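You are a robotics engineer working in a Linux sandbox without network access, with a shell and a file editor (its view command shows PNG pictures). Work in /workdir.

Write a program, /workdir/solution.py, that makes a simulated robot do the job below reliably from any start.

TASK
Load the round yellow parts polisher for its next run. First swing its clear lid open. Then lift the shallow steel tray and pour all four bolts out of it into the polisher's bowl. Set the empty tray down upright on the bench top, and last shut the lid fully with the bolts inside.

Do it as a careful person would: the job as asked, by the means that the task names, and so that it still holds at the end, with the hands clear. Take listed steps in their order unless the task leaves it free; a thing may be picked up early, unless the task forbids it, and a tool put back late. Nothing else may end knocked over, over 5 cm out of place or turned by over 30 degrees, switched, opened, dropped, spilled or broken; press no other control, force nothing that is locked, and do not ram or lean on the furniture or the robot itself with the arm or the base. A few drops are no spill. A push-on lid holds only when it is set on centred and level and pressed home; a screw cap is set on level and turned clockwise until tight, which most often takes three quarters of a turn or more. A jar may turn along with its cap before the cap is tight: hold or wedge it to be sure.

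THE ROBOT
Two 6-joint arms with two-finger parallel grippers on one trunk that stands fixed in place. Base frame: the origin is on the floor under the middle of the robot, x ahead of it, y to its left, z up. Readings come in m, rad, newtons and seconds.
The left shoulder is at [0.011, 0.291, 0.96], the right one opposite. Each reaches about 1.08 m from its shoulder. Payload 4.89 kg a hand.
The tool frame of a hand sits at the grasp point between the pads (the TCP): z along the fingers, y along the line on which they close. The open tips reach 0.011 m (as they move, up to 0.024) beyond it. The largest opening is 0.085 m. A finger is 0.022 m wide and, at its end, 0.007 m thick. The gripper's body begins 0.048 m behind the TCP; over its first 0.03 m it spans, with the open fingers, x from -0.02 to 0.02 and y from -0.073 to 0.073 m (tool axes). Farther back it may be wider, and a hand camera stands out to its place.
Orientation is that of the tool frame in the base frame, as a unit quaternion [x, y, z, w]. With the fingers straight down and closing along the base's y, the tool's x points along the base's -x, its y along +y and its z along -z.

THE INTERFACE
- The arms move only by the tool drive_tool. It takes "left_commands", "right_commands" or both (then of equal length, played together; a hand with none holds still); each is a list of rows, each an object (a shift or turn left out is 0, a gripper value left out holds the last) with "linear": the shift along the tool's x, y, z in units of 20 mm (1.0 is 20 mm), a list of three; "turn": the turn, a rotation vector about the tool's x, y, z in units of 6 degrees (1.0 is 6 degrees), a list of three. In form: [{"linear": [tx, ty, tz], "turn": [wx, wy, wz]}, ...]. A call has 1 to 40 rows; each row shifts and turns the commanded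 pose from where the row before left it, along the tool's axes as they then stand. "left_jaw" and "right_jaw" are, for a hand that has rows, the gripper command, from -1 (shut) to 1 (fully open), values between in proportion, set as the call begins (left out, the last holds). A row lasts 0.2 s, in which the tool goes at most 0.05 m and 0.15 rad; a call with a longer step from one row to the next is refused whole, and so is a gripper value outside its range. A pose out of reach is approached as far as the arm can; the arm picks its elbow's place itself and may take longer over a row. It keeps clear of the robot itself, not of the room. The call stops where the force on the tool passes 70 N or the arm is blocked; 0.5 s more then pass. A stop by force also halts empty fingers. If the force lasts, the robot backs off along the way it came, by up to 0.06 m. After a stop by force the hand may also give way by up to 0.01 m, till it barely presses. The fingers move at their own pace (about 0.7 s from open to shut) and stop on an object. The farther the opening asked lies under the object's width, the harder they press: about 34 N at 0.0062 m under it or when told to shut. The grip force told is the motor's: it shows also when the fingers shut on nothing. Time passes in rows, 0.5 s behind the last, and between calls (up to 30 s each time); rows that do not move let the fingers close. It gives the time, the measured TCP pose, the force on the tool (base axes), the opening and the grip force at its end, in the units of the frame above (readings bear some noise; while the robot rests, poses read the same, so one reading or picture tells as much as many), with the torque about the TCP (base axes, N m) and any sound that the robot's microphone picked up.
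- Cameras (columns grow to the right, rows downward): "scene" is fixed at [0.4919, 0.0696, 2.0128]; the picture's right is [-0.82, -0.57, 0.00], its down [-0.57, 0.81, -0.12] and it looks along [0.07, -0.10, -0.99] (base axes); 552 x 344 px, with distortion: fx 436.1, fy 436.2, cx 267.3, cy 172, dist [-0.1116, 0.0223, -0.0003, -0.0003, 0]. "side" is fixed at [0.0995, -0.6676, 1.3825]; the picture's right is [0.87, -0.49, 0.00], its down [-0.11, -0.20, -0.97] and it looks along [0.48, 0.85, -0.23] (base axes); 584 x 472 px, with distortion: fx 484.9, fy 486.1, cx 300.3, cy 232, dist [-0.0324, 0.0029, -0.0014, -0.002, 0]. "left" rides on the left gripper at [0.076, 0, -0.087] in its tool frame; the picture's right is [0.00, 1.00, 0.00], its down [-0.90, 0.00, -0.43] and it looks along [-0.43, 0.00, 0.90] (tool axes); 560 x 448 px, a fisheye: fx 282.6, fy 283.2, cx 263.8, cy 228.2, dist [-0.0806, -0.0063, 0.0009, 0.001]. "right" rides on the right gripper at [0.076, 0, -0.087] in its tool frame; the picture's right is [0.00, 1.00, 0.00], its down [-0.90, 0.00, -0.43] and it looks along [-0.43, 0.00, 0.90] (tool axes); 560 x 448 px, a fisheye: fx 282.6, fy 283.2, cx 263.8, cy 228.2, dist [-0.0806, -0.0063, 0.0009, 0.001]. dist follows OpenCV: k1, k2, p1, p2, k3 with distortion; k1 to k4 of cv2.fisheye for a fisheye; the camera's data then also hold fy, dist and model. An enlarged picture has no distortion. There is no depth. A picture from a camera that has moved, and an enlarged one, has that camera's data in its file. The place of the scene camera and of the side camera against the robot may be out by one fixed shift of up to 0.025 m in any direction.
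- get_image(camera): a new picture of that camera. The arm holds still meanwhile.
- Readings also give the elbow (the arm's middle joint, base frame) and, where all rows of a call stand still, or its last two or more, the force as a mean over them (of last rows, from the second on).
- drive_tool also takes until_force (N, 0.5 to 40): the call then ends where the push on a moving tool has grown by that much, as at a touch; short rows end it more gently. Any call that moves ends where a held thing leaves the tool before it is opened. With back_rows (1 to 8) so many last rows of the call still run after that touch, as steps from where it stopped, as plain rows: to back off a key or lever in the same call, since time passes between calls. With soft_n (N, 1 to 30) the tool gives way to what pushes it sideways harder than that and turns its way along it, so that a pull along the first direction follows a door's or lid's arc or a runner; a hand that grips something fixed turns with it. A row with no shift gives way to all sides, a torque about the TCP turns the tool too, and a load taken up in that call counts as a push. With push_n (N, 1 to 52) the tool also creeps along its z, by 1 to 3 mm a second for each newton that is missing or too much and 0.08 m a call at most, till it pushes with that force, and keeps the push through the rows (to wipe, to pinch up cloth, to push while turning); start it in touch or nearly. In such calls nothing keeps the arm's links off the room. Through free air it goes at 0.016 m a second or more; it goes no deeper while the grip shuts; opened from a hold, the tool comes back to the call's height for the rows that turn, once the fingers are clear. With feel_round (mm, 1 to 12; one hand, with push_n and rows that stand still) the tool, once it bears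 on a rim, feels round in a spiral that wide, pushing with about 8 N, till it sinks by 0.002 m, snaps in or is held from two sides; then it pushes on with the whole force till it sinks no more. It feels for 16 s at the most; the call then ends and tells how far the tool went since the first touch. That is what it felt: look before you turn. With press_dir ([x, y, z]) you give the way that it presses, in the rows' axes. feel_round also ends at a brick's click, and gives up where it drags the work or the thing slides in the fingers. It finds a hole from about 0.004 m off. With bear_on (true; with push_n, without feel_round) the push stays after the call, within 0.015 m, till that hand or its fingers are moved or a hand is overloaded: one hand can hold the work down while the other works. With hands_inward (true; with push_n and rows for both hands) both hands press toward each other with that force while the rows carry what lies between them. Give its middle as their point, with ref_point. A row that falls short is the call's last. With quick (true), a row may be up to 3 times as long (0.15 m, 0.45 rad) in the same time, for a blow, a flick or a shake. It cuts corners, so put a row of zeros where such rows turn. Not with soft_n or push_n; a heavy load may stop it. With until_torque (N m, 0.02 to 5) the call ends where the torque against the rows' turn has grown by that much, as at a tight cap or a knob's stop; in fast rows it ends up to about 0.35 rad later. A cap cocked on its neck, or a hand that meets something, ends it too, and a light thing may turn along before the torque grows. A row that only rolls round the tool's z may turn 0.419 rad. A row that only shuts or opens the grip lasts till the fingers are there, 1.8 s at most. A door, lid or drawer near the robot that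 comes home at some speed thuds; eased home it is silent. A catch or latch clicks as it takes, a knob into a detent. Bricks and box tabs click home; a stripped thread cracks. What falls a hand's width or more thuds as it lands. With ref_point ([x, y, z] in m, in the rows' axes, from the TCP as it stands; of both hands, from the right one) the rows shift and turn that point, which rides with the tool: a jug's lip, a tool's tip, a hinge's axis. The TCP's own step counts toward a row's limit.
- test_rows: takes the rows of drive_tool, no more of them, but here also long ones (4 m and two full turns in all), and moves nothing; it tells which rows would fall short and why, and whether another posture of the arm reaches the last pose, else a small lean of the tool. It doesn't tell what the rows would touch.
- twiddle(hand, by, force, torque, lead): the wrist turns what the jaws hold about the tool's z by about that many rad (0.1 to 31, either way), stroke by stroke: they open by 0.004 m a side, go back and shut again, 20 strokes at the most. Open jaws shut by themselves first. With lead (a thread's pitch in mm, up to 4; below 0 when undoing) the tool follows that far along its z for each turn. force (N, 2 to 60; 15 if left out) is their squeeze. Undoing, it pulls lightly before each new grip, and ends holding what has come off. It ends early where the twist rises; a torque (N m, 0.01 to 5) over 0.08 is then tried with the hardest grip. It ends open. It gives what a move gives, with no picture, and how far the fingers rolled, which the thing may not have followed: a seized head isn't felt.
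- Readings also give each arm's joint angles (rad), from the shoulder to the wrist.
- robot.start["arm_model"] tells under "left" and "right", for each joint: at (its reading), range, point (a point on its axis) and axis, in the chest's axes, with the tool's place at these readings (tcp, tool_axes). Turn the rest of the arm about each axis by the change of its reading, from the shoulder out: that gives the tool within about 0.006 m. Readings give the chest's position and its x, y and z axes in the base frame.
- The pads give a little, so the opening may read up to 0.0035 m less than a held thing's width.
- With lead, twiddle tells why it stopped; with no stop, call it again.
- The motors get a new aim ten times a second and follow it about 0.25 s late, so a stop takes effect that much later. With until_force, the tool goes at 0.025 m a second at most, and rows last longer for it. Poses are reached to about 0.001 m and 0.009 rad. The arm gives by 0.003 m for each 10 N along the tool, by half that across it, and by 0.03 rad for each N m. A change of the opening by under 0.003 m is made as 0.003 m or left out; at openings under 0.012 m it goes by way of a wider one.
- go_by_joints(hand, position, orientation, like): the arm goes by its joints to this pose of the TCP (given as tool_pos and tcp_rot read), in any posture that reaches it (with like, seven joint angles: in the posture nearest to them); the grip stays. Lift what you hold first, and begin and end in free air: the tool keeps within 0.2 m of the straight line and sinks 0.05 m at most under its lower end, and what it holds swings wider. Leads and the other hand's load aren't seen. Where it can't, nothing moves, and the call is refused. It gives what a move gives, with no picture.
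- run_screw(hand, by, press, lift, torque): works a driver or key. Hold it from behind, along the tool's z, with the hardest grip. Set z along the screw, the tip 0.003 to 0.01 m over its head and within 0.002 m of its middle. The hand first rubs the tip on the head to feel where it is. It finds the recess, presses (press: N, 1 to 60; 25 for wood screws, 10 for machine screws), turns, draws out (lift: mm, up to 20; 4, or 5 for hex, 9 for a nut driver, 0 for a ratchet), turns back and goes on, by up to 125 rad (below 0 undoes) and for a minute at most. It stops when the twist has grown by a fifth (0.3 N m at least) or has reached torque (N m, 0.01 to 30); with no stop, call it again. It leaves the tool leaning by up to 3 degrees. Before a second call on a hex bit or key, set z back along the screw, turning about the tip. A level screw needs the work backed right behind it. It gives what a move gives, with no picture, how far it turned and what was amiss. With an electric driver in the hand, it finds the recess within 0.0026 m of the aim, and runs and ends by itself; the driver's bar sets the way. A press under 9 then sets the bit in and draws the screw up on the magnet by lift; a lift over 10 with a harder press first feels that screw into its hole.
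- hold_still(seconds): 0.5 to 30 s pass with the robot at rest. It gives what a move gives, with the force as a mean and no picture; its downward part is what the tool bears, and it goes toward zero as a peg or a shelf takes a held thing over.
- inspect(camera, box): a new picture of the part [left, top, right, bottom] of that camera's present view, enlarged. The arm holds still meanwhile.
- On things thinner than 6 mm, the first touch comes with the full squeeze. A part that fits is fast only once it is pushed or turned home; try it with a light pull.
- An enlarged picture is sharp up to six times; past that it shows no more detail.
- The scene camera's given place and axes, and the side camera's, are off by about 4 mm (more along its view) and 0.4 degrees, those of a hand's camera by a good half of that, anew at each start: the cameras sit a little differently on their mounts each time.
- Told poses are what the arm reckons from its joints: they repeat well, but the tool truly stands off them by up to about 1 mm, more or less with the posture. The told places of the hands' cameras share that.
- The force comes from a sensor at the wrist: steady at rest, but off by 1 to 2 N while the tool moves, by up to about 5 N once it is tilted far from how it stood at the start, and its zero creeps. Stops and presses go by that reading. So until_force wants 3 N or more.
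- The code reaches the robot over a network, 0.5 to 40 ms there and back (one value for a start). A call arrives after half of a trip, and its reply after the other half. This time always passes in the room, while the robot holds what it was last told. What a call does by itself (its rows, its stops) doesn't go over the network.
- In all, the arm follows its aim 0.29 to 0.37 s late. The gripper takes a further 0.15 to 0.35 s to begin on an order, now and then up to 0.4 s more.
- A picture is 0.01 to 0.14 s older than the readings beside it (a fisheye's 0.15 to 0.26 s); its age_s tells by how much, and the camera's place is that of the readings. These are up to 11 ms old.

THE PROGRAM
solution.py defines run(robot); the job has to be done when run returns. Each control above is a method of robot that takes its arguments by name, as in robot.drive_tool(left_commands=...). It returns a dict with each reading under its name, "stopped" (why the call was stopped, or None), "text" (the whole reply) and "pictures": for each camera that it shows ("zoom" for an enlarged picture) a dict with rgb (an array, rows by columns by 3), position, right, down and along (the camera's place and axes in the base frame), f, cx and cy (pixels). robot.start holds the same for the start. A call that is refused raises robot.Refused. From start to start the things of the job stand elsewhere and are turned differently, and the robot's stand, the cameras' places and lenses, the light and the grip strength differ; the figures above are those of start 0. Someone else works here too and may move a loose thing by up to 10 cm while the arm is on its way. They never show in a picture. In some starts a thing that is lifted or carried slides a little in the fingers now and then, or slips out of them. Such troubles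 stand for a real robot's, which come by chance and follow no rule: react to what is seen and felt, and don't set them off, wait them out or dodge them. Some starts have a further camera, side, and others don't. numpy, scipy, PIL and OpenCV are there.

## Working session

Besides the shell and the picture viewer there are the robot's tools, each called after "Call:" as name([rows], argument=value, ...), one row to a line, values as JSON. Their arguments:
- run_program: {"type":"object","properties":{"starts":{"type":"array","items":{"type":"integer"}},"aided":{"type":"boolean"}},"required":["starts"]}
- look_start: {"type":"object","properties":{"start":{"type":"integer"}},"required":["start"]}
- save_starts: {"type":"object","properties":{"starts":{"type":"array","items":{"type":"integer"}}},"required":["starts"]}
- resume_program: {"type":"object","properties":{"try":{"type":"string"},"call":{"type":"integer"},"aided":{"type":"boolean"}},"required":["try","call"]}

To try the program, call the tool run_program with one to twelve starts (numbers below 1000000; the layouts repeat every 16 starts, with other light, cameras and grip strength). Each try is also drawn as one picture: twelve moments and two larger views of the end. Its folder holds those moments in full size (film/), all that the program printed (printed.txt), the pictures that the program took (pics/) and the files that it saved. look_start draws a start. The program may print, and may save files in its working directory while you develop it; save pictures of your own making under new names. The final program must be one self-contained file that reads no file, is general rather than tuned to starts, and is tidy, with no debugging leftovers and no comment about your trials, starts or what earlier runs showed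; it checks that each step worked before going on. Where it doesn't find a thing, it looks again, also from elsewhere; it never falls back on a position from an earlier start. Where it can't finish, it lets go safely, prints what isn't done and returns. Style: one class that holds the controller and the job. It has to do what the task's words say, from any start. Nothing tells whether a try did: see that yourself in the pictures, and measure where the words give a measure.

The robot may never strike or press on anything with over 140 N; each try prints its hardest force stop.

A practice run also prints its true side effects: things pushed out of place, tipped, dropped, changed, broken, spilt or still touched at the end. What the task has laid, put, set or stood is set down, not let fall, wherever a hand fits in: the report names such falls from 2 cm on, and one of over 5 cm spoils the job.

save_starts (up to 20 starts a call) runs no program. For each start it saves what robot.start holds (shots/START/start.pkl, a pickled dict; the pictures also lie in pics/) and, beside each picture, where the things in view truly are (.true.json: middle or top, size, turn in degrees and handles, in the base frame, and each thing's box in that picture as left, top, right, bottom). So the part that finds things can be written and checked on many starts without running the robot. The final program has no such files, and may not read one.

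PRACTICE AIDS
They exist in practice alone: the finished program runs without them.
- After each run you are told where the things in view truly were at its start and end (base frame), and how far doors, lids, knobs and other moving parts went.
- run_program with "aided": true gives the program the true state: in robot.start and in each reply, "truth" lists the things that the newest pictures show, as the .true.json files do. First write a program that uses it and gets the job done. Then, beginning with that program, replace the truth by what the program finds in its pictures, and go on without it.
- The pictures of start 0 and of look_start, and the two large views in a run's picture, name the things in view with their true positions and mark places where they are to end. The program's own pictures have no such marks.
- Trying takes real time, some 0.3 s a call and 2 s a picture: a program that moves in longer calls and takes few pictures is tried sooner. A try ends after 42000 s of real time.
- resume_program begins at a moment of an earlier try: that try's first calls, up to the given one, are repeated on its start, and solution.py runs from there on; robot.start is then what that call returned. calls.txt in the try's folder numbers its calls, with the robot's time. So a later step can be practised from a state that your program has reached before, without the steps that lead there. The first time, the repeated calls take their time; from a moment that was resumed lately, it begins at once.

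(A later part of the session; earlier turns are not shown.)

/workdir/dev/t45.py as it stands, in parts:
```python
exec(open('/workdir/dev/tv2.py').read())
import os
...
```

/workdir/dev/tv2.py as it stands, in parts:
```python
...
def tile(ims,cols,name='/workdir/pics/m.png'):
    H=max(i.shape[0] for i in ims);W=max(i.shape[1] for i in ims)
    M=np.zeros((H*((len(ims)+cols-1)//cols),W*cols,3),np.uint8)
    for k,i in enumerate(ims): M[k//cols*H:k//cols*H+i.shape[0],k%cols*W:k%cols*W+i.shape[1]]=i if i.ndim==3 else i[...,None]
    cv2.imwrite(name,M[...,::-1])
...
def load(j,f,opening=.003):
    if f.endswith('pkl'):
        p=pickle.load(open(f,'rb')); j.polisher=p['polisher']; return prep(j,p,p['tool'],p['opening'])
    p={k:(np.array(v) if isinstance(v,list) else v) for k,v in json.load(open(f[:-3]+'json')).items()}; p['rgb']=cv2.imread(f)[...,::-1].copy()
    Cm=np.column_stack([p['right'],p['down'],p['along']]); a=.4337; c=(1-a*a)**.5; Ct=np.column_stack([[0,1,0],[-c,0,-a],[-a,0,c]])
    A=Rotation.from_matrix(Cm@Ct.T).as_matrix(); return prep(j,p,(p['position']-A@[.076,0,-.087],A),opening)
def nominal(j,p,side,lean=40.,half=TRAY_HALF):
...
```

Call:
run_program(starts=[51,52,53,54,55,56,57,58,59,60,61,62])

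```text
start 51: the program ran to its end; ended at 243 s after 95 calls; force stops 0; side effects: none; picture: runs/019_start51/film.png
truly, at the start (base frame, m): polisher lid middle [0.761, 0.08, 1.049], turned to -0.0 degrees (shut 0.0, open 95.0); steel parts tray middle [0.479, -0.004, 0.912], turned 147.0 degrees; polisher bowl top [0.77, 0.08, 0.984], turned -90.0 degrees; cover bolt middle [0.541, -0.019, 0.907], turned -123.0 degrees; cover bolt middle [0.523, -0.007, 0.907], turned -117.0 degrees; cover bolt middle [0.504, 0.005, 0.907], turned -123.0 degrees; cover bolt middle [0.486, 0.018, 0.907], turned -117.0 degrees; wash bench top top [0.675, 0.5, 0.9], turned -90.0 degrees
truly, at the end (base frame, m): polisher lid middle [0.761, 0.08, 1.049], turned to -0.0 degrees (shut 0.0, open 95.0); steel parts tray middle [0.52, 0.002, 0.912], turned 148.0 degrees; cover bolt middle [0.756, 0.061, 0.988], turned -68.0 degrees; cover bolt middle [0.734, 0.072, 0.988], turned 97.0 degrees; cover bolt middle [0.722, 0.121, 0.988], turned 176.0 degrees; cover bolt middle [0.746, 0.035, 0.987], turned -101.0 degrees; wash bench top top [0.675, 0.5, 0.9], turned -90.0 degrees
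truly, parts that move: polisher lid turns from 0 (shut) to 95 (open) degrees: -0 at the start, -0 to 93.4 on the way, -0 at the end; polisher switch turns from -12 (shut) to 12 (open) degrees: -12 at the start, -12 to -12 on the way, -12 at the end; polisher disc turns from 0 (shut) to 360 (open) degrees: -0 at the start, -0 to -0 on the way, 0 at the end; ultrasonic start key slides from 0 (shut) to 4 (open) mm: -0 at the start, -0 to -0 on the way, -0 at the end; eight millimetre o-rings drawer slides from 0 (shut) to 115 (open) mm: 0 at the start, 0 to 0 on the way, 0 at the end; eighteen millimetre o-rings drawer slides from 0 (shut) to 115 (open) mm: -0 at the start, -0 to -0 on the way, -0 at the end; twenty millimetre oil seals drawer slides from 0 (shut) to 115 (open) mm: 0 at the start, 0 to 0 on the way, 0 at the end; ten millimetre sump rings drawer slides from 0 (shut) to 115 (open) mm: 0 at the start, 0 to 0 on the way, 0 at the end
The tray slipped out of the fingers.
The tray isn't empty yet; taking it anew.
Done.

start 52: the program ran to its end; ended at 310 s after 125 calls; force stops 0; side effects: none; picture: runs/019_start52/film.png
truly, at the start (base frame, m): polisher lid middle [0.711, 0.03, 1.049], turned to -0.0 degrees (shut 0.0, open 95.0); steel parts tray middle [0.447, -0.076, 0.912], turned 155.0 degrees; polisher bowl top [0.72, 0.03, 0.984], turned -90.0 degrees; cover bolt middle [0.511, -0.081, 0.907], turned -115.0 degrees; cover bolt middle [0.49, -0.072, 0.907], turned -109.0 degrees; cover bolt middle [0.471, -0.063, 0.907], turned -115.0 degrees; cover bolt middle [0.45, -0.054, 0.907], turned -109.0 degrees; wash bench top top [0.625, 0.45, 0.9], turned -90.0 degrees
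truly, at the end (base frame, m): polisher lid middle [0.711, 0.03, 1.049], turned to -0.0 degrees (shut 0.0, open 95.0); steel parts tray middle [0.468, -0.062, 0.912], turned 155.0 degrees; polisher bowl top [0.72, 0.03, 0.984], turned -90.0 degrees; cover bolt middle [0.702, -0.019, 0.988], turned -114.0 degrees; cover bolt middle [0.784, 0.089, 0.987], turned 119.0 degrees; cover bolt middle [0.719, 0.099, 0.987], turned 113.0 degrees; cover bolt middle [0.769, 0.049, 0.988], turned 0.0 degrees; wash bench top top [0.625, 0.45, 0.9], turned -90.0 degrees
truly, parts that move: polisher lid turns from 0 (shut) to 95 (open) degrees: -0 at the start, -0 to 93.9 on the way, -0 at the end; polisher switch turns from -12 (shut) to 12 (open) degrees: -12 at the start, -12 to -12 on the way, -12 at the end; polisher disc turns from 0 (shut) to 360 (open) degrees: -0 at the start, -0 to 0.1 on the way, 0.1 at the end; ultrasonic start key slides from 0 (shut) to 4 (open) mm: -0 at the start, -0 to -0 on the way, -0 at the end; eight millimetre o-rings drawer slides from 0 (shut) to 115 (open) mm: 0 at the start, 0 to 0 on the way, 0 at the end; eighteen millimetre o-rings drawer slides from 0 (shut) to 115 (open) mm: -0 at the start, -0 to -0 on the way, -0 at the end; twenty millimetre oil seals drawer slides from 0 (shut) to 115 (open) mm: 0 at the start, 0 to 0 on the way, 0 at the end; ten millimetre sump rings drawer slides from 0 (shut) to 115 (open) mm: 0 at the start, 0 to 0 on the way, 0 at the end
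The tray slipped out of the fingers.
The tray isn't empty yet; taking it anew.
The tray isn't empty yet; taking it anew.
Done.

start 53: the program ran to its end; ended at 215 s after 72 calls; force stops 0; side effects: none; picture: runs/019_start53/film.png
truly, at the start (base frame, m): polisher lid middle [0.711, -0.02, 1.049], turned to -0.0 degrees (shut 0.0, open 95.0); steel parts tray middle [0.477, 0.0, 0.912], turned 24.0 degrees; polisher bowl top [0.72, -0.02, 0.984], turned -90.0 degrees; cover bolt middle [0.431, -0.044, 0.907], turned 114.0 degrees; cover bolt middle [0.451, -0.035, 0.907], turned 120.0 degrees; cover bolt middle [0.471, -0.027, 0.907], turned 114.0 degrees; cover bolt middle [0.491, -0.018, 0.907], turned 120.0 degrees; wash bench top top [0.625, 0.4, 0.9], turned -90.0 degrees
truly, at the end (base frame, m): polisher lid middle [0.711, -0.02, 1.049], turned to -0.0 degrees (shut 0.0, open 95.0); steel parts tray middle [0.474, -0.001, 0.912], turned 23.0 degrees; polisher bowl top [0.72, -0.02, 0.984], turned -90.0 degrees; cover bolt middle [0.719, -0.002, 0.989], turned -11.0 degrees; cover bolt middle [0.718, -0.047, 0.988], turned 133.0 degrees; cover bolt middle [0.723, -0.038, 0.991], turned 26.0 degrees; cover bolt middle [0.694, -0.033, 0.99], turned -164.0 degrees; wash bench top top [0.625, 0.4, 0.9], turned -90.0 degrees
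truly, parts that move: polisher lid turns from 0 (shut) to 95 (open) degrees: -0 at the start, -0 to 93.4 on the way, -0 at the end; polisher switch turns from -12 (shut) to 12 (open) degrees: -12 at the start, -12 to -12 on the way, -12 at the end; polisher disc turns from 0 (shut) to 360 (open) degrees: -0 at the start, -0 to -0 on the way, -0 at the end; ultrasonic start key slides from 0 (shut) to 4 (open) mm: -0 at the start, -0 to -0 on the way, -0 at the end; eight millimetre o-rings drawer slides from 0 (shut) to 115 (open) mm: 0 at the start, 0 to 0 on the way, 0 at the end; eighteen millimetre o-rings drawer slides from 0 (shut) to 115 (open) mm: -0 at the start, -0 to -0 on the way, -0 at the end; twenty millimetre oil seals drawer slides from 0 (shut) to 115 (open) mm: 0 at the start, 0 to 0 on the way, 0 at the end
Done.

start 54: the program ran to its end; ended at 205 s after 71 calls; force stops 0; side effects: none; picture: runs/019_start54/film.png
truly, at the start (base frame, m): polisher lid middle [0.761, 0.03, 1.049], turned to -0.0 degrees (shut 0.0, open 95.0); steel parts tray middle [0.529, -0.103, 0.912], turned -25.0 degrees; polisher bowl top [0.77, 0.03, 0.984], turned -90.0 degrees; cover bolt middle [0.465, -0.097, 0.907], turned 65.0 degrees; cover bolt middle [0.485, -0.107, 0.907], turned 71.0 degrees; cover bolt middle [0.505, -0.116, 0.907], turned 65.0 degrees; cover bolt middle [0.525, -0.126, 0.907], turned 71.0 degrees; wash bench top top [0.675, 0.45, 0.9], turned -90.0 degrees
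truly, at the end (base frame, m): polisher lid middle [0.761, 0.03, 1.049], turned to -0.0 degrees (shut 0.0, open 95.0); steel parts tray middle [0.546, -0.091, 0.912], turned -25.0 degrees; polisher bowl top [0.77, 0.03, 0.984], turned -90.0 degrees; cover bolt middle [0.786, 0.087, 0.988], turned 82.0 degrees; cover bolt middle [0.8, -0.028, 0.988], turned -25.0 degrees; cover bolt middle [0.754, -0.013, 0.987], turned -121.0 degrees; cover bolt middle [0.747, 0.038, 0.988], turned 25.0 degrees; wash bench top top [0.675, 0.45, 0.9], turned -90.0 degrees
truly, parts that move: polisher lid turns from 0 (shut) to 95 (open) degrees: -0 at the start, -0 to 94.6 on the way, -0 at the end; polisher switch turns from -12 (shut) to 12 (open) degrees: -12 at the start, -12 to -12 on the way, -12 at the end; polisher disc turns from 0 (shut) to 360 (open) degrees: -0 at the start, -0 to -0 on the way, -0 at the end; ultrasonic start key slides from 0 (shut) to 4 (open) mm: -0 at the start, -0 to -0 on the way, -0 at the end; eight millimetre o-rings drawer slides from 0 (shut) to 115 (open) mm: 0 at the start, 0 to 0 on the way, 0 at the end
Done.

start 55: the program ran to its end; ended at 194 s after 69 calls; force stops 0; side effects: none; picture: runs/019_start55/film.png
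truly, at the start (base frame, m): polisher lid middle [0.811, 0.08, 1.049], turned to -0.0 degrees (shut 0.0, open 95.0); steel parts tray middle [0.59, -0.067, 0.912], turned -94.0 degrees; polisher bowl top [0.82, 0.08, 0.984], turned -90.0 degrees; cover bolt middle [0.572, -0.006, 0.907], turned -4.0 degrees; cover bolt middle [0.571, -0.028, 0.907], turned 2.0 degrees; cover bolt middle [0.569, -0.05, 0.907], turned -4.0 degrees; cover bolt middle [0.568, -0.072, 0.907], turned 2.0 degrees; wash bench top top [0.725, 0.5, 0.9], turned -90.0 degrees
truly, at the end (base frame, m): polisher lid middle [0.811, 0.08, 1.049], turned to -0.0 degrees (shut 0.0, open 95.0); steel parts tray middle [0.589, -0.065, 0.912], turned -93.0 degrees; cover bolt middle [0.782, 0.108, 0.988], turned 173.0 degrees; cover bolt middle [0.81, 0.123, 0.988], turned -171.0 degrees; cover bolt middle [0.869, 0.024, 0.988], turned -137.0 degrees; cover bolt middle [0.832, 0.081, 0.988], turned -81.0 degrees; wash bench top top [0.725, 0.5, 0.9], turned -90.0 degrees
truly, parts that move: polisher lid turns from 0 (shut) to 95 (open) degrees: -0 at the start, -0 to 94.9 on the way, -0 at the end; polisher switch turns from -12 (shut) to 12 (open) degrees: -12 at the start, -12 to -12 on the way, -12 at the end; polisher disc turns from 0 (shut) to 360 (open) degrees: -0 at the start, -0 to -0 on the way, -0 at the end; ultrasonic start key slides from 0 (shut) to 4 (open) mm: -0 at the start, -0 to -0 on the way, -0 at the end; eight millimetre o-rings drawer slides from 0 (shut) to 115 (open) mm: 0 at the start, 0 to 0 on the way, 0 at the end; eighteen millimetre o-rings drawer slides from 0 (shut) to 115 (open) mm: -0 at the start, -0 to -0 on the way, -0 at the end; twenty millimetre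 oil seals drawer slides from 0 (shut) to 115 (open) mm: 0 at the start, 0 to 0 on the way, 0 at the end; ten millimetre sump rings drawer slides from 0 (shut) to 115 (open) mm: 0 at the start, 0 to 0 on the way, 0 at the end
Done.

start 56: the program ran to its end; ended at 201 s after 71 calls; force stops 0; side effects: none; picture: runs/019_start56/film.png
truly, at the start (base frame, m): polisher lid middle [0.711, 0.03, 1.049], turned to -0.0 degrees (shut 0.0, open 95.0); steel parts tray middle [0.449, -0.037, 0.912], turned 129.0 degrees; polisher bowl top [0.72, 0.03, 0.984], turned -90.0 degrees; cover bolt middle [0.504, -0.07, 0.907], turned -141.0 degrees; cover bolt middle [0.49, -0.053, 0.907], turned -135.0 degrees; cover bolt middle [0.476, -0.036, 0.907], turned -141.0 degrees; cover bolt middle [0.462, -0.018, 0.907], turned -135.0 degrees; wash bench top top [0.625, 0.45, 0.9], turned -90.0 degrees
truly, at the end (base frame, m): polisher lid middle [0.711, 0.03, 1.049], turned to -0.0 degrees (shut 0.0, open 95.0); steel parts tray middle [0.478, -0.031, 0.912], turned 129.0 degrees; polisher bowl top [0.72, 0.03, 0.984], turned -90.0 degrees; cover bolt middle [0.655, 0.016, 0.987], turned -154.0 degrees; cover bolt middle [0.649, 0.041, 0.987], turned 157.0 degrees; cover bolt middle [0.687, -0.021, 0.988], turned -81.0 degrees; cover bolt middle [0.714, -0.018, 0.988], turned -107.0 degrees; wash bench top top [0.625, 0.45, 0.9], turned -90.0 degrees
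truly, parts that move: polisher lid turns from 0 (shut) to 95 (open) degrees: -0 at the start, -0 to 93.6 on the way, -0 at the end; polisher switch turns from -12 (shut) to 12 (open) degrees: -12 at the start, -12 to -12 on the way, -12 at the end; polisher disc turns from 0 (shut) to 360 (open) degrees: -0 at the start, -0 to -0 on the way, 0 at the end; ultrasonic start key slides from 0 (shut) to 4 (open) mm: -0 at the start, -0 to -0 on the way, -0 at the end; eight millimetre o-rings drawer slides from 0 (shut) to 115 (open) mm: 0 at the start, 0 to 0 on the way, 0 at the end; eighteen millimetre o-rings drawer slides from 0 (shut) to 115 (open) mm: -0 at the start, -0 to -0 on the way, -0 at the end; twenty millimetre oil seals drawer slides from 0 (shut) to 115 (open) mm: 0 at the start, 0 to 0 on the way, 0 at the end
Done.

start 57: the program ran to its end; ended at 203 s after 71 calls; force stops 0; side effects: none; picture: runs/019_start57/film.png
truly, at the start (base frame, m): polisher lid middle [0.761, 0.03, 1.049], turned to -0.0 degrees (shut 0.0, open 95.0); steel parts tray middle [0.495, -0.114, 0.912], turned 83.0 degrees; polisher bowl top [0.77, 0.03, 0.984], turned -90.0 degrees; cover bolt middle [0.51, -0.176, 0.907], turned 173.0 degrees; cover bolt middle [0.512, -0.154, 0.907], turned 179.0 degrees; cover bolt middle [0.515, -0.133, 0.907], turned 173.0 degrees; cover bolt middle [0.517, -0.111, 0.907], turned 179.0 degrees; wash bench top top [0.675, 0.45, 0.9], turned -90.0 degrees
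truly, at the end (base frame, m): polisher lid middle [0.761, 0.03, 1.049], turned to -0.0 degrees (shut 0.0, open 95.0); steel parts tray middle [0.531, -0.09, 0.912], turned 84.0 degrees; polisher bowl top [0.77, 0.03, 0.984], turned -90.0 degrees; cover bolt middle [0.7, 0.039, 0.987], turned -88.0 degrees; cover bolt middle [0.769, -0.013, 0.989], turned -8.0 degrees; cover bolt middle [0.732, -0.01, 0.989], turned -77.0 degrees; cover bolt middle [0.713, 0.0, 0.988], turned -57.0 degrees; wash bench top top [0.675, 0.45, 0.9], turned -90.0 degrees
truly, parts that move: polisher lid turns from 0 (shut) to 95 (open) degrees: -0 at the start, -0 to 93.4 on the way, -0 at the end; polisher switch turns from -12 (shut) to 12 (open) degrees: -12 at the start, -12 to -12 on the way, -12 at the end; polisher disc turns from 0 (shut) to 360 (open) degrees: -0 at the start, -0 to -0 on the way, 0 at the end; ultrasonic start key slides from 0 (shut) to 4 (open) mm: -0 at the start, -0 to -0 on the way, -0 at the end; eight millimetre o-rings drawer slides from 0 (shut) to 115 (open) mm: 0 at the start, 0 to 0 on the way, 0 at the end; eighteen millimetre o-rings drawer slides from 0 (shut) to 115 (open) mm: -0 at the start, -0 to -0 on the way, -0 at the end; twenty millimetre oil seals drawer slides from 0 (shut) to 115 (open) mm: 0 at the start, 0 to 0 on the way, 0 at the end; ten millimetre sump rings drawer slides from 0 (shut) to 115 (open) mm: 0 at the start, 0 to 0 on the way, 0 at the end
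Done.

start 58: the program ran to its end; ended at 207 s after 71 calls; force stops 0; side effects: none; picture: runs/019_start58/film.png
truly, at the start (base frame, m): polisher lid middle [0.811, 0.03, 1.049], turned to -0.0 degrees (shut 0.0, open 95.0); steel parts tray middle [0.536, -0.091, 0.912], turned 151.0 degrees; polisher bowl top [0.82, 0.03, 0.984], turned -90.0 degrees; cover bolt middle [0.599, -0.101, 0.907], turned -119.0 degrees; cover bolt middle [0.58, -0.09, 0.907], turned -113.0 degrees; cover bolt middle [0.561, -0.08, 0.907], turned -119.0 degrees; cover bolt middle [0.541, -0.069, 0.907], turned -113.0 degrees; wash bench top top [0.725, 0.45, 0.9], turned -90.0 degrees
truly, at the end (base frame, m): polisher lid middle [0.811, 0.03, 1.049], turned to -0.0 degrees (shut 0.0, open 95.0); steel parts tray middle [0.572, -0.073, 0.912], turned 152.0 degrees; cover bolt middle [0.796, 0.005, 0.988], turned -86.0 degrees; cover bolt middle [0.84, 0.065, 0.988], turned -180.0 degrees; cover bolt middle [0.784, 0.046, 0.988], turned 29.0 degrees; cover bolt middle [0.851, -0.011, 0.988], turned -31.0 degrees; wash bench top top [0.725, 0.45, 0.9], turned -90.0 degrees
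truly, parts that move: polisher lid turns from 0 (shut) to 95 (open) degrees: -0 at the start, -0 to 93.5 on the way, -0 at the end; polisher switch turns from -12 (shut) to 12 (open) degrees: -12 at the start, -12 to -12 on the way, -12 at the end; polisher disc turns from 0 (shut) to 360 (open) degrees: -0 at the start, -0 to -0 on the way, 0 at the end; ultrasonic start key slides from 0 (shut) to 4 (open) mm: -0 at the start, -0 to -0 on the way, -0 at the end; eight millimetre o-rings drawer slides from 0 (shut) to 115 (open) mm: 0 at the start, 0 to 0 on the way, 0 at the end; eighteen millimetre o-rings drawer slides from 0 (shut) to 115 (open) mm: -0 at the start, -0 to -0 on the way, -0 at the end
Done.

start 59: the program ran to its end; ended at 247 s after 95 calls; force stops 0; side effects: none; picture: runs/019_start59/film.png
truly, at the start (base frame, m): polisher lid middle [0.761, 0.08, 1.049], turned to -0.0 degrees (shut 0.0, open 95.0); steel parts tray middle [0.536, 0.098, 0.912], turned 175.0 degrees; cover bolt middle [0.598, 0.114, 0.907], turned -95.0 degrees; cover bolt middle [0.576, 0.116, 0.907], turned -89.0 degrees; cover bolt middle [0.554, 0.118, 0.907], turned -95.0 degrees; cover bolt middle [0.532, 0.12, 0.907], turned -89.0 degrees; wash bench top top [0.675, 0.5, 0.9], turned -90.0 degrees
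truly, at the end (base frame, m): polisher lid middle [0.761, 0.08, 1.049], turned to -0.0 degrees (shut 0.0, open 95.0); steel parts tray middle [0.535, 0.096, 0.912], turned 175.0 degrees; cover bolt middle [0.734, 0.121, 0.992], turned 100.0 degrees; cover bolt middle [0.743, 0.093, 0.988], turned 53.0 degrees; cover bolt middle [0.719, 0.099, 0.988], turned -39.0 degrees; cover bolt middle [0.73, 0.122, 0.988], turned -111.0 degrees; wash bench top top [0.675, 0.5, 0.9], turned -90.0 degrees
truly, parts that move: polisher lid turns from 0 (shut) to 95 (open) degrees: -0 at the start, -0 to 93 on the way, -0 at the end; polisher switch turns from -12 (shut) to 12 (open) degrees: -12 at the start, -12 to -12 on the way, -12 at the end; polisher disc turns from 0 (shut) to 360 (open) degrees: -0 at the start, -0 to -0 on the way, -0 at the end; ultrasonic start key slides from 0 (shut) to 4 (open) mm: -0 at the start, -0 to -0 on the way, -0 at the end; eight millimetre o-rings drawer slides from 0 (shut) to 115 (open) mm: 0 at the start, 0 to 0 on the way, 0 at the end; eighteen millimetre o-rings drawer slides from 0 (shut) to 115 (open) mm: -0 at the start, -0 to -0 on the way, -0 at the end; twenty millimetre oil seals drawer slides from 0 (shut) to 115 (open) mm: 0 at the start, 0 to 0 on the way, 0 at the end; ten millimetre sump rings drawer slides from 0 (shut) to 115 (open) mm: 0 at the start, 0 to 0 on the way, 0 at the end
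The tray slipped out of the fingers.
The tray isn't empty yet; taking it anew.
Done.

start 60: the program ran to its end; ended at 194 s after 69 calls; force stops 0; side effects: none; picture: runs/019_start60/film.png
truly, at the start (base frame, m): polisher lid middle [0.761, 0.08, 1.049], turned to -0.0 degrees (shut 0.0, open 95.0); steel parts tray middle [0.506, -0.094, 0.912], turned 9.0 degrees; polisher bowl top [0.77, 0.08, 0.984], turned -90.0 degrees; cover bolt middle [0.45, -0.126, 0.907], turned 100.0 degrees; cover bolt middle [0.472, -0.122, 0.907], turned 106.0 degrees; cover bolt middle [0.494, -0.118, 0.907], turned 100.0 degrees; cover bolt middle [0.516, -0.115, 0.907], turned 106.0 degrees; wash bench top top [0.675, 0.5, 0.9], turned -90.0 degrees
truly, at the end (base frame, m): polisher lid middle [0.761, 0.08, 1.049], turned to -0.0 degrees (shut 0.0, open 95.0); steel parts tray middle [0.539, -0.071, 0.912], turned 9.0 degrees; cover bolt middle [0.757, 0.092, 0.988], turned -135.0 degrees; cover bolt middle [0.752, 0.066, 0.987], turned 153.0 degrees; cover bolt middle [0.742, 0.037, 0.989], turned -179.0 degrees; cover bolt middle [0.757, 0.146, 0.988], turned 61.0 degrees; wash bench top top [0.675, 0.5, 0.9], turned -90.0 degrees
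truly, parts that move: polisher lid turns from 0 (shut) to 95 (open) degrees: -0 at the start, -0 to 93.6 on the way, -0 at the end; polisher switch turns from -12 (shut) to 12 (open) degrees: -12 at the start, -12 to -12 on the way, -12 at the end; polisher disc turns from 0 (shut) to 360 (open) degrees: -0 at the start, -0 to -0 on the way, -0 at the end; ultrasonic start key slides from 0 (shut) to 4 (open) mm: -0 at the start, -0 to -0 on the way, -0 at the end; eight millimetre o-rings drawer slides from 0 (shut) to 115 (open) mm: 0 at the start, 0 to 0 on the way, 0 at the end; eighteen millimetre o-rings drawer slides from 0 (shut) to 115 (open) mm: -0 at the start, -0 to -0 on the way, -0 at the end; twenty millimetre oil seals drawer slides from 0 (shut) to 115 (open) mm: 0 at the start, 0 to 0 on the way, 0 at the end; ten millimetre sump rings drawer slides from 0 (shut) to 115 (open) mm: 0 at the start, 0 to 0 on the way, 0 at the end
Done.

start 61: the program ran to its end; ended at 196 s after 69 calls; force stops 0; side effects: none; picture: runs/019_start61/film.png
truly, at the start (base frame, m): polisher lid middle [0.761, 0.03, 1.049], turned to -0.0 degrees (shut 0.0, open 95.0); steel parts tray middle [0.518, -0.108, 0.912], turned 23.0 degrees; polisher bowl top [0.77, 0.03, 0.984], turned -90.0 degrees; cover bolt middle [0.472, -0.152, 0.907], turned 113.0 degrees; cover bolt middle [0.492, -0.143, 0.907], turned 119.0 degrees; cover bolt middle [0.512, -0.135, 0.907], turned 113.0 degrees; cover bolt middle [0.532, -0.126, 0.907], turned 119.0 degrees; wash bench top top [0.675, 0.45, 0.9], turned -90.0 degrees
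truly, at the end (base frame, m): polisher lid middle [0.761, 0.03, 1.049], turned to -0.0 degrees (shut 0.0, open 95.0); steel parts tray middle [0.551, -0.087, 0.912], turned 23.0 degrees; cover bolt middle [0.785, 0.019, 0.991], turned -132.0 degrees; cover bolt middle [0.779, 0.011, 0.988], turned 177.0 degrees; cover bolt middle [0.737, -0.029, 0.988], turned 98.0 degrees; cover bolt middle [0.76, 0.064, 0.988], turned -92.0 degrees; wash bench top top [0.675, 0.45, 0.9], turned -90.0 degrees
truly, parts that move: polisher lid turns from 0 (shut) to 95 (open) degrees: -0 at the start, -0 to 94.2 on the way, -0 at the end; polisher switch turns from -12 (shut) to 12 (open) degrees: -12 at the start, -12 to -12 on the way, -12 at the end; polisher disc turns from 0 (shut) to 360 (open) degrees: -0 at the start, -0 to -0 on the way, -0 at the end; ultrasonic start key slides from 0 (shut) to 4 (open) mm: -0 at the start, -0 to -0 on the way, -0 at the end; eight millimetre o-rings drawer slides from 0 (shut) to 115 (open) mm: 0 at the start, 0 to 0 on the way, 0 at the end; eighteen millimetre o-rings drawer slides from 0 (shut) to 115 (open) mm: -0 at the start, -0 to -0 on the way, -0 at the end; twenty millimetre oil seals drawer slides from 0 (shut) to 115 (open) mm: 0 at the start, 0 to 0 on the way, 0 at the end; ten millimetre sump rings drawer slides from 0 (shut) to 115 (open) mm: 0 at the start, 0 to 0 on the way, 0 at the end
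Done.

start 62: the program ran to its end; ended at 191 s after 69 calls; force stops 0; side effects: none; picture: runs/019_start62/film.png
truly, at the start (base frame, m): polisher lid middle [0.711, 0.08, 1.049], turned to -0.0 degrees (shut 0.0, open 95.0); steel parts tray middle [0.489, -0.024, 0.912], turned -159.0 degrees; polisher bowl top [0.72, 0.08, 0.984], turned -90.0 degrees; cover bolt middle [0.537, 0.018, 0.907], turned -69.0 degrees; cover bolt middle [0.517, 0.01, 0.907], turned -63.0 degrees; cover bolt middle [0.496, 0.002, 0.907], turned -69.0 degrees; cover bolt middle [0.475, -0.006, 0.907], turned -63.0 degrees; wash bench top top [0.625, 0.5, 0.9], turned -90.0 degrees
truly, at the end (base frame, m): polisher lid middle [0.711, 0.08, 1.049], turned to -0.0 degrees (shut 0.0, open 95.0); steel parts tray middle [0.499, -0.022, 0.912], turned -159.0 degrees; cover bolt middle [0.722, 0.096, 0.988], turned -167.0 degrees; cover bolt middle [0.745, 0.146, 0.987], turned 51.0 degrees; cover bolt middle [0.684, 0.068, 0.989], turned -150.0 degrees; cover bolt middle [0.725, 0.123, 0.988], turned -73.0 degrees; wash bench top top [0.625, 0.5, 0.9], turned -90.0 degrees
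truly, parts that move: polisher lid turns from 0 (shut) to 95 (open) degrees: -0 at the start, -0 to 93.5 on the way, -0 at the end; polisher switch turns from -12 (shut) to 12 (open) degrees: -12 at the start, -12 to -12 on the way, -12 at the end; polisher disc turns from 0 (shut) to 360 (open) degrees: -0 at the start, -0 to -0 on the way, 0 at the end; ultrasonic start key slides from 0 (shut) to 4 (open) mm: -0 at the start, -0 to -0 on the way, -0 at the end; eight millimetre o-rings drawer slides from 0 (shut) to 115 (open) mm: 0 at the start, 0 to 0 on the way, 0 at the end; eighteen millimetre o-rings drawer slides from 0 (shut) to 115 (open) mm: -0 at the start, -0 to -0 on the way, -0 at the end; twenty millimetre oil seals drawer slides from 0 (shut) to 115 (open) mm: 0 at the start, 0 to 0 on the way, 0 at the end; ten millimetre sump rings drawer slides from 0 (shut) to 115 (open) mm: 0 at the start, 0 to 0 on the way, 0 at the end
Done.
```

View /workdir/runs/019_start52/film.png

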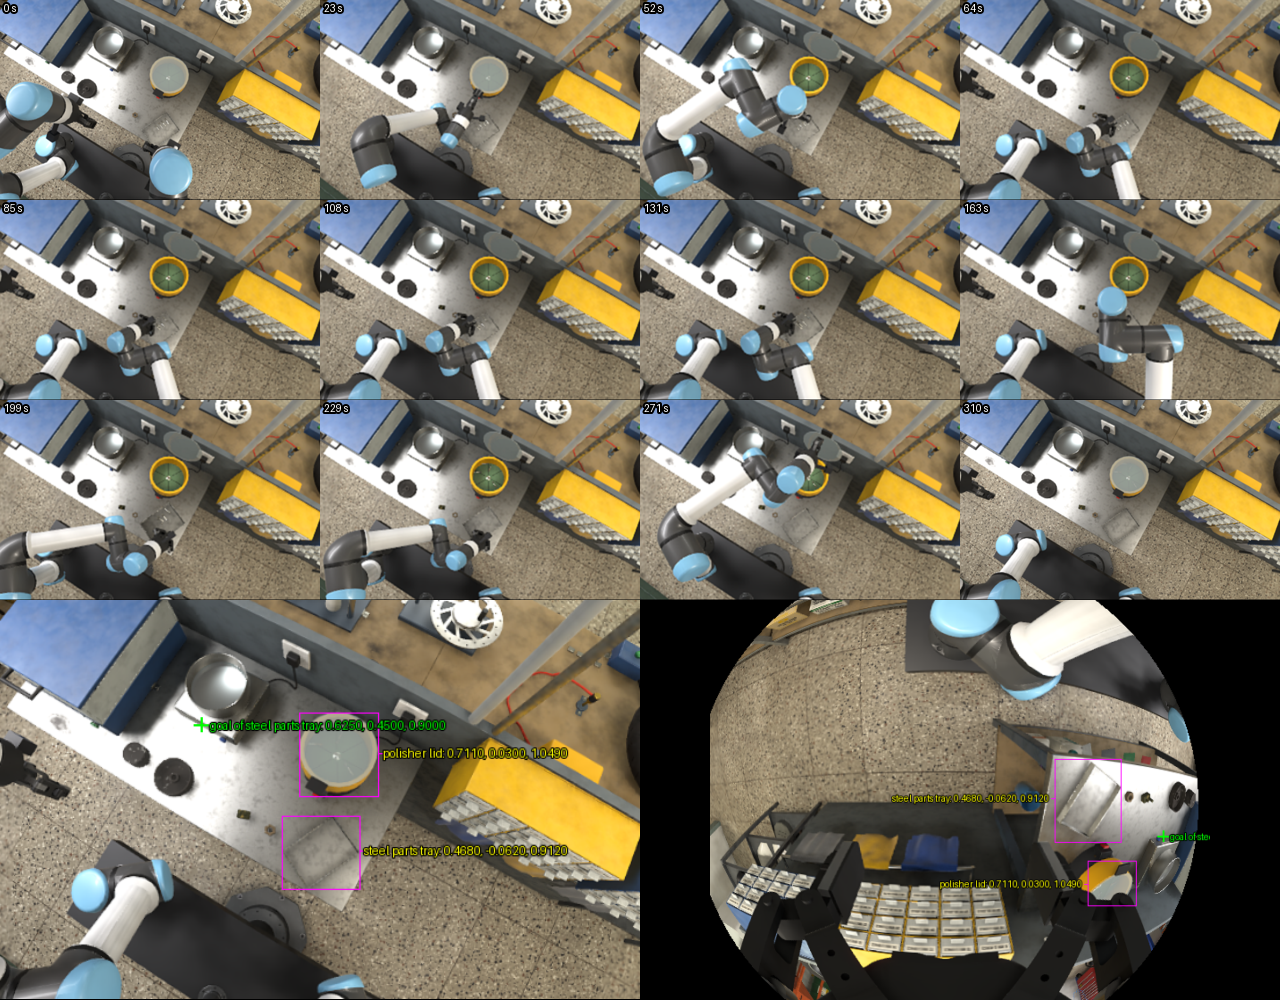

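```bash
cd /workdir; cat > dev/t46.py <<'E'
exec(open('/workdir/dev/tv2.py').read())
import os
fs=sorted(glob.glob(f'/workdir/runs/{sys.argv[1]}/pics/*.png'))[int(sys.argv[2]):int(sys.argv[3])]; ims=[]
for f in fs:
    im=cv2.resize(cv2.imread(f)[...,::-1],None,fx=.6,fy=.6).copy(); m=json.load(open(f[:-3]+'json'))
    cv2.putText(im,os.path.basename(f)[:3]+' z=%.2f'%m['position'][2],(4,18),0,.6,(255,0,0),2); ims.append(im)
tile(ims,5)
E
ls runs/019_start52/pics/*.png | wc -l; python3 dev/t46.py 019_start52 6 26
```

```text
30
```

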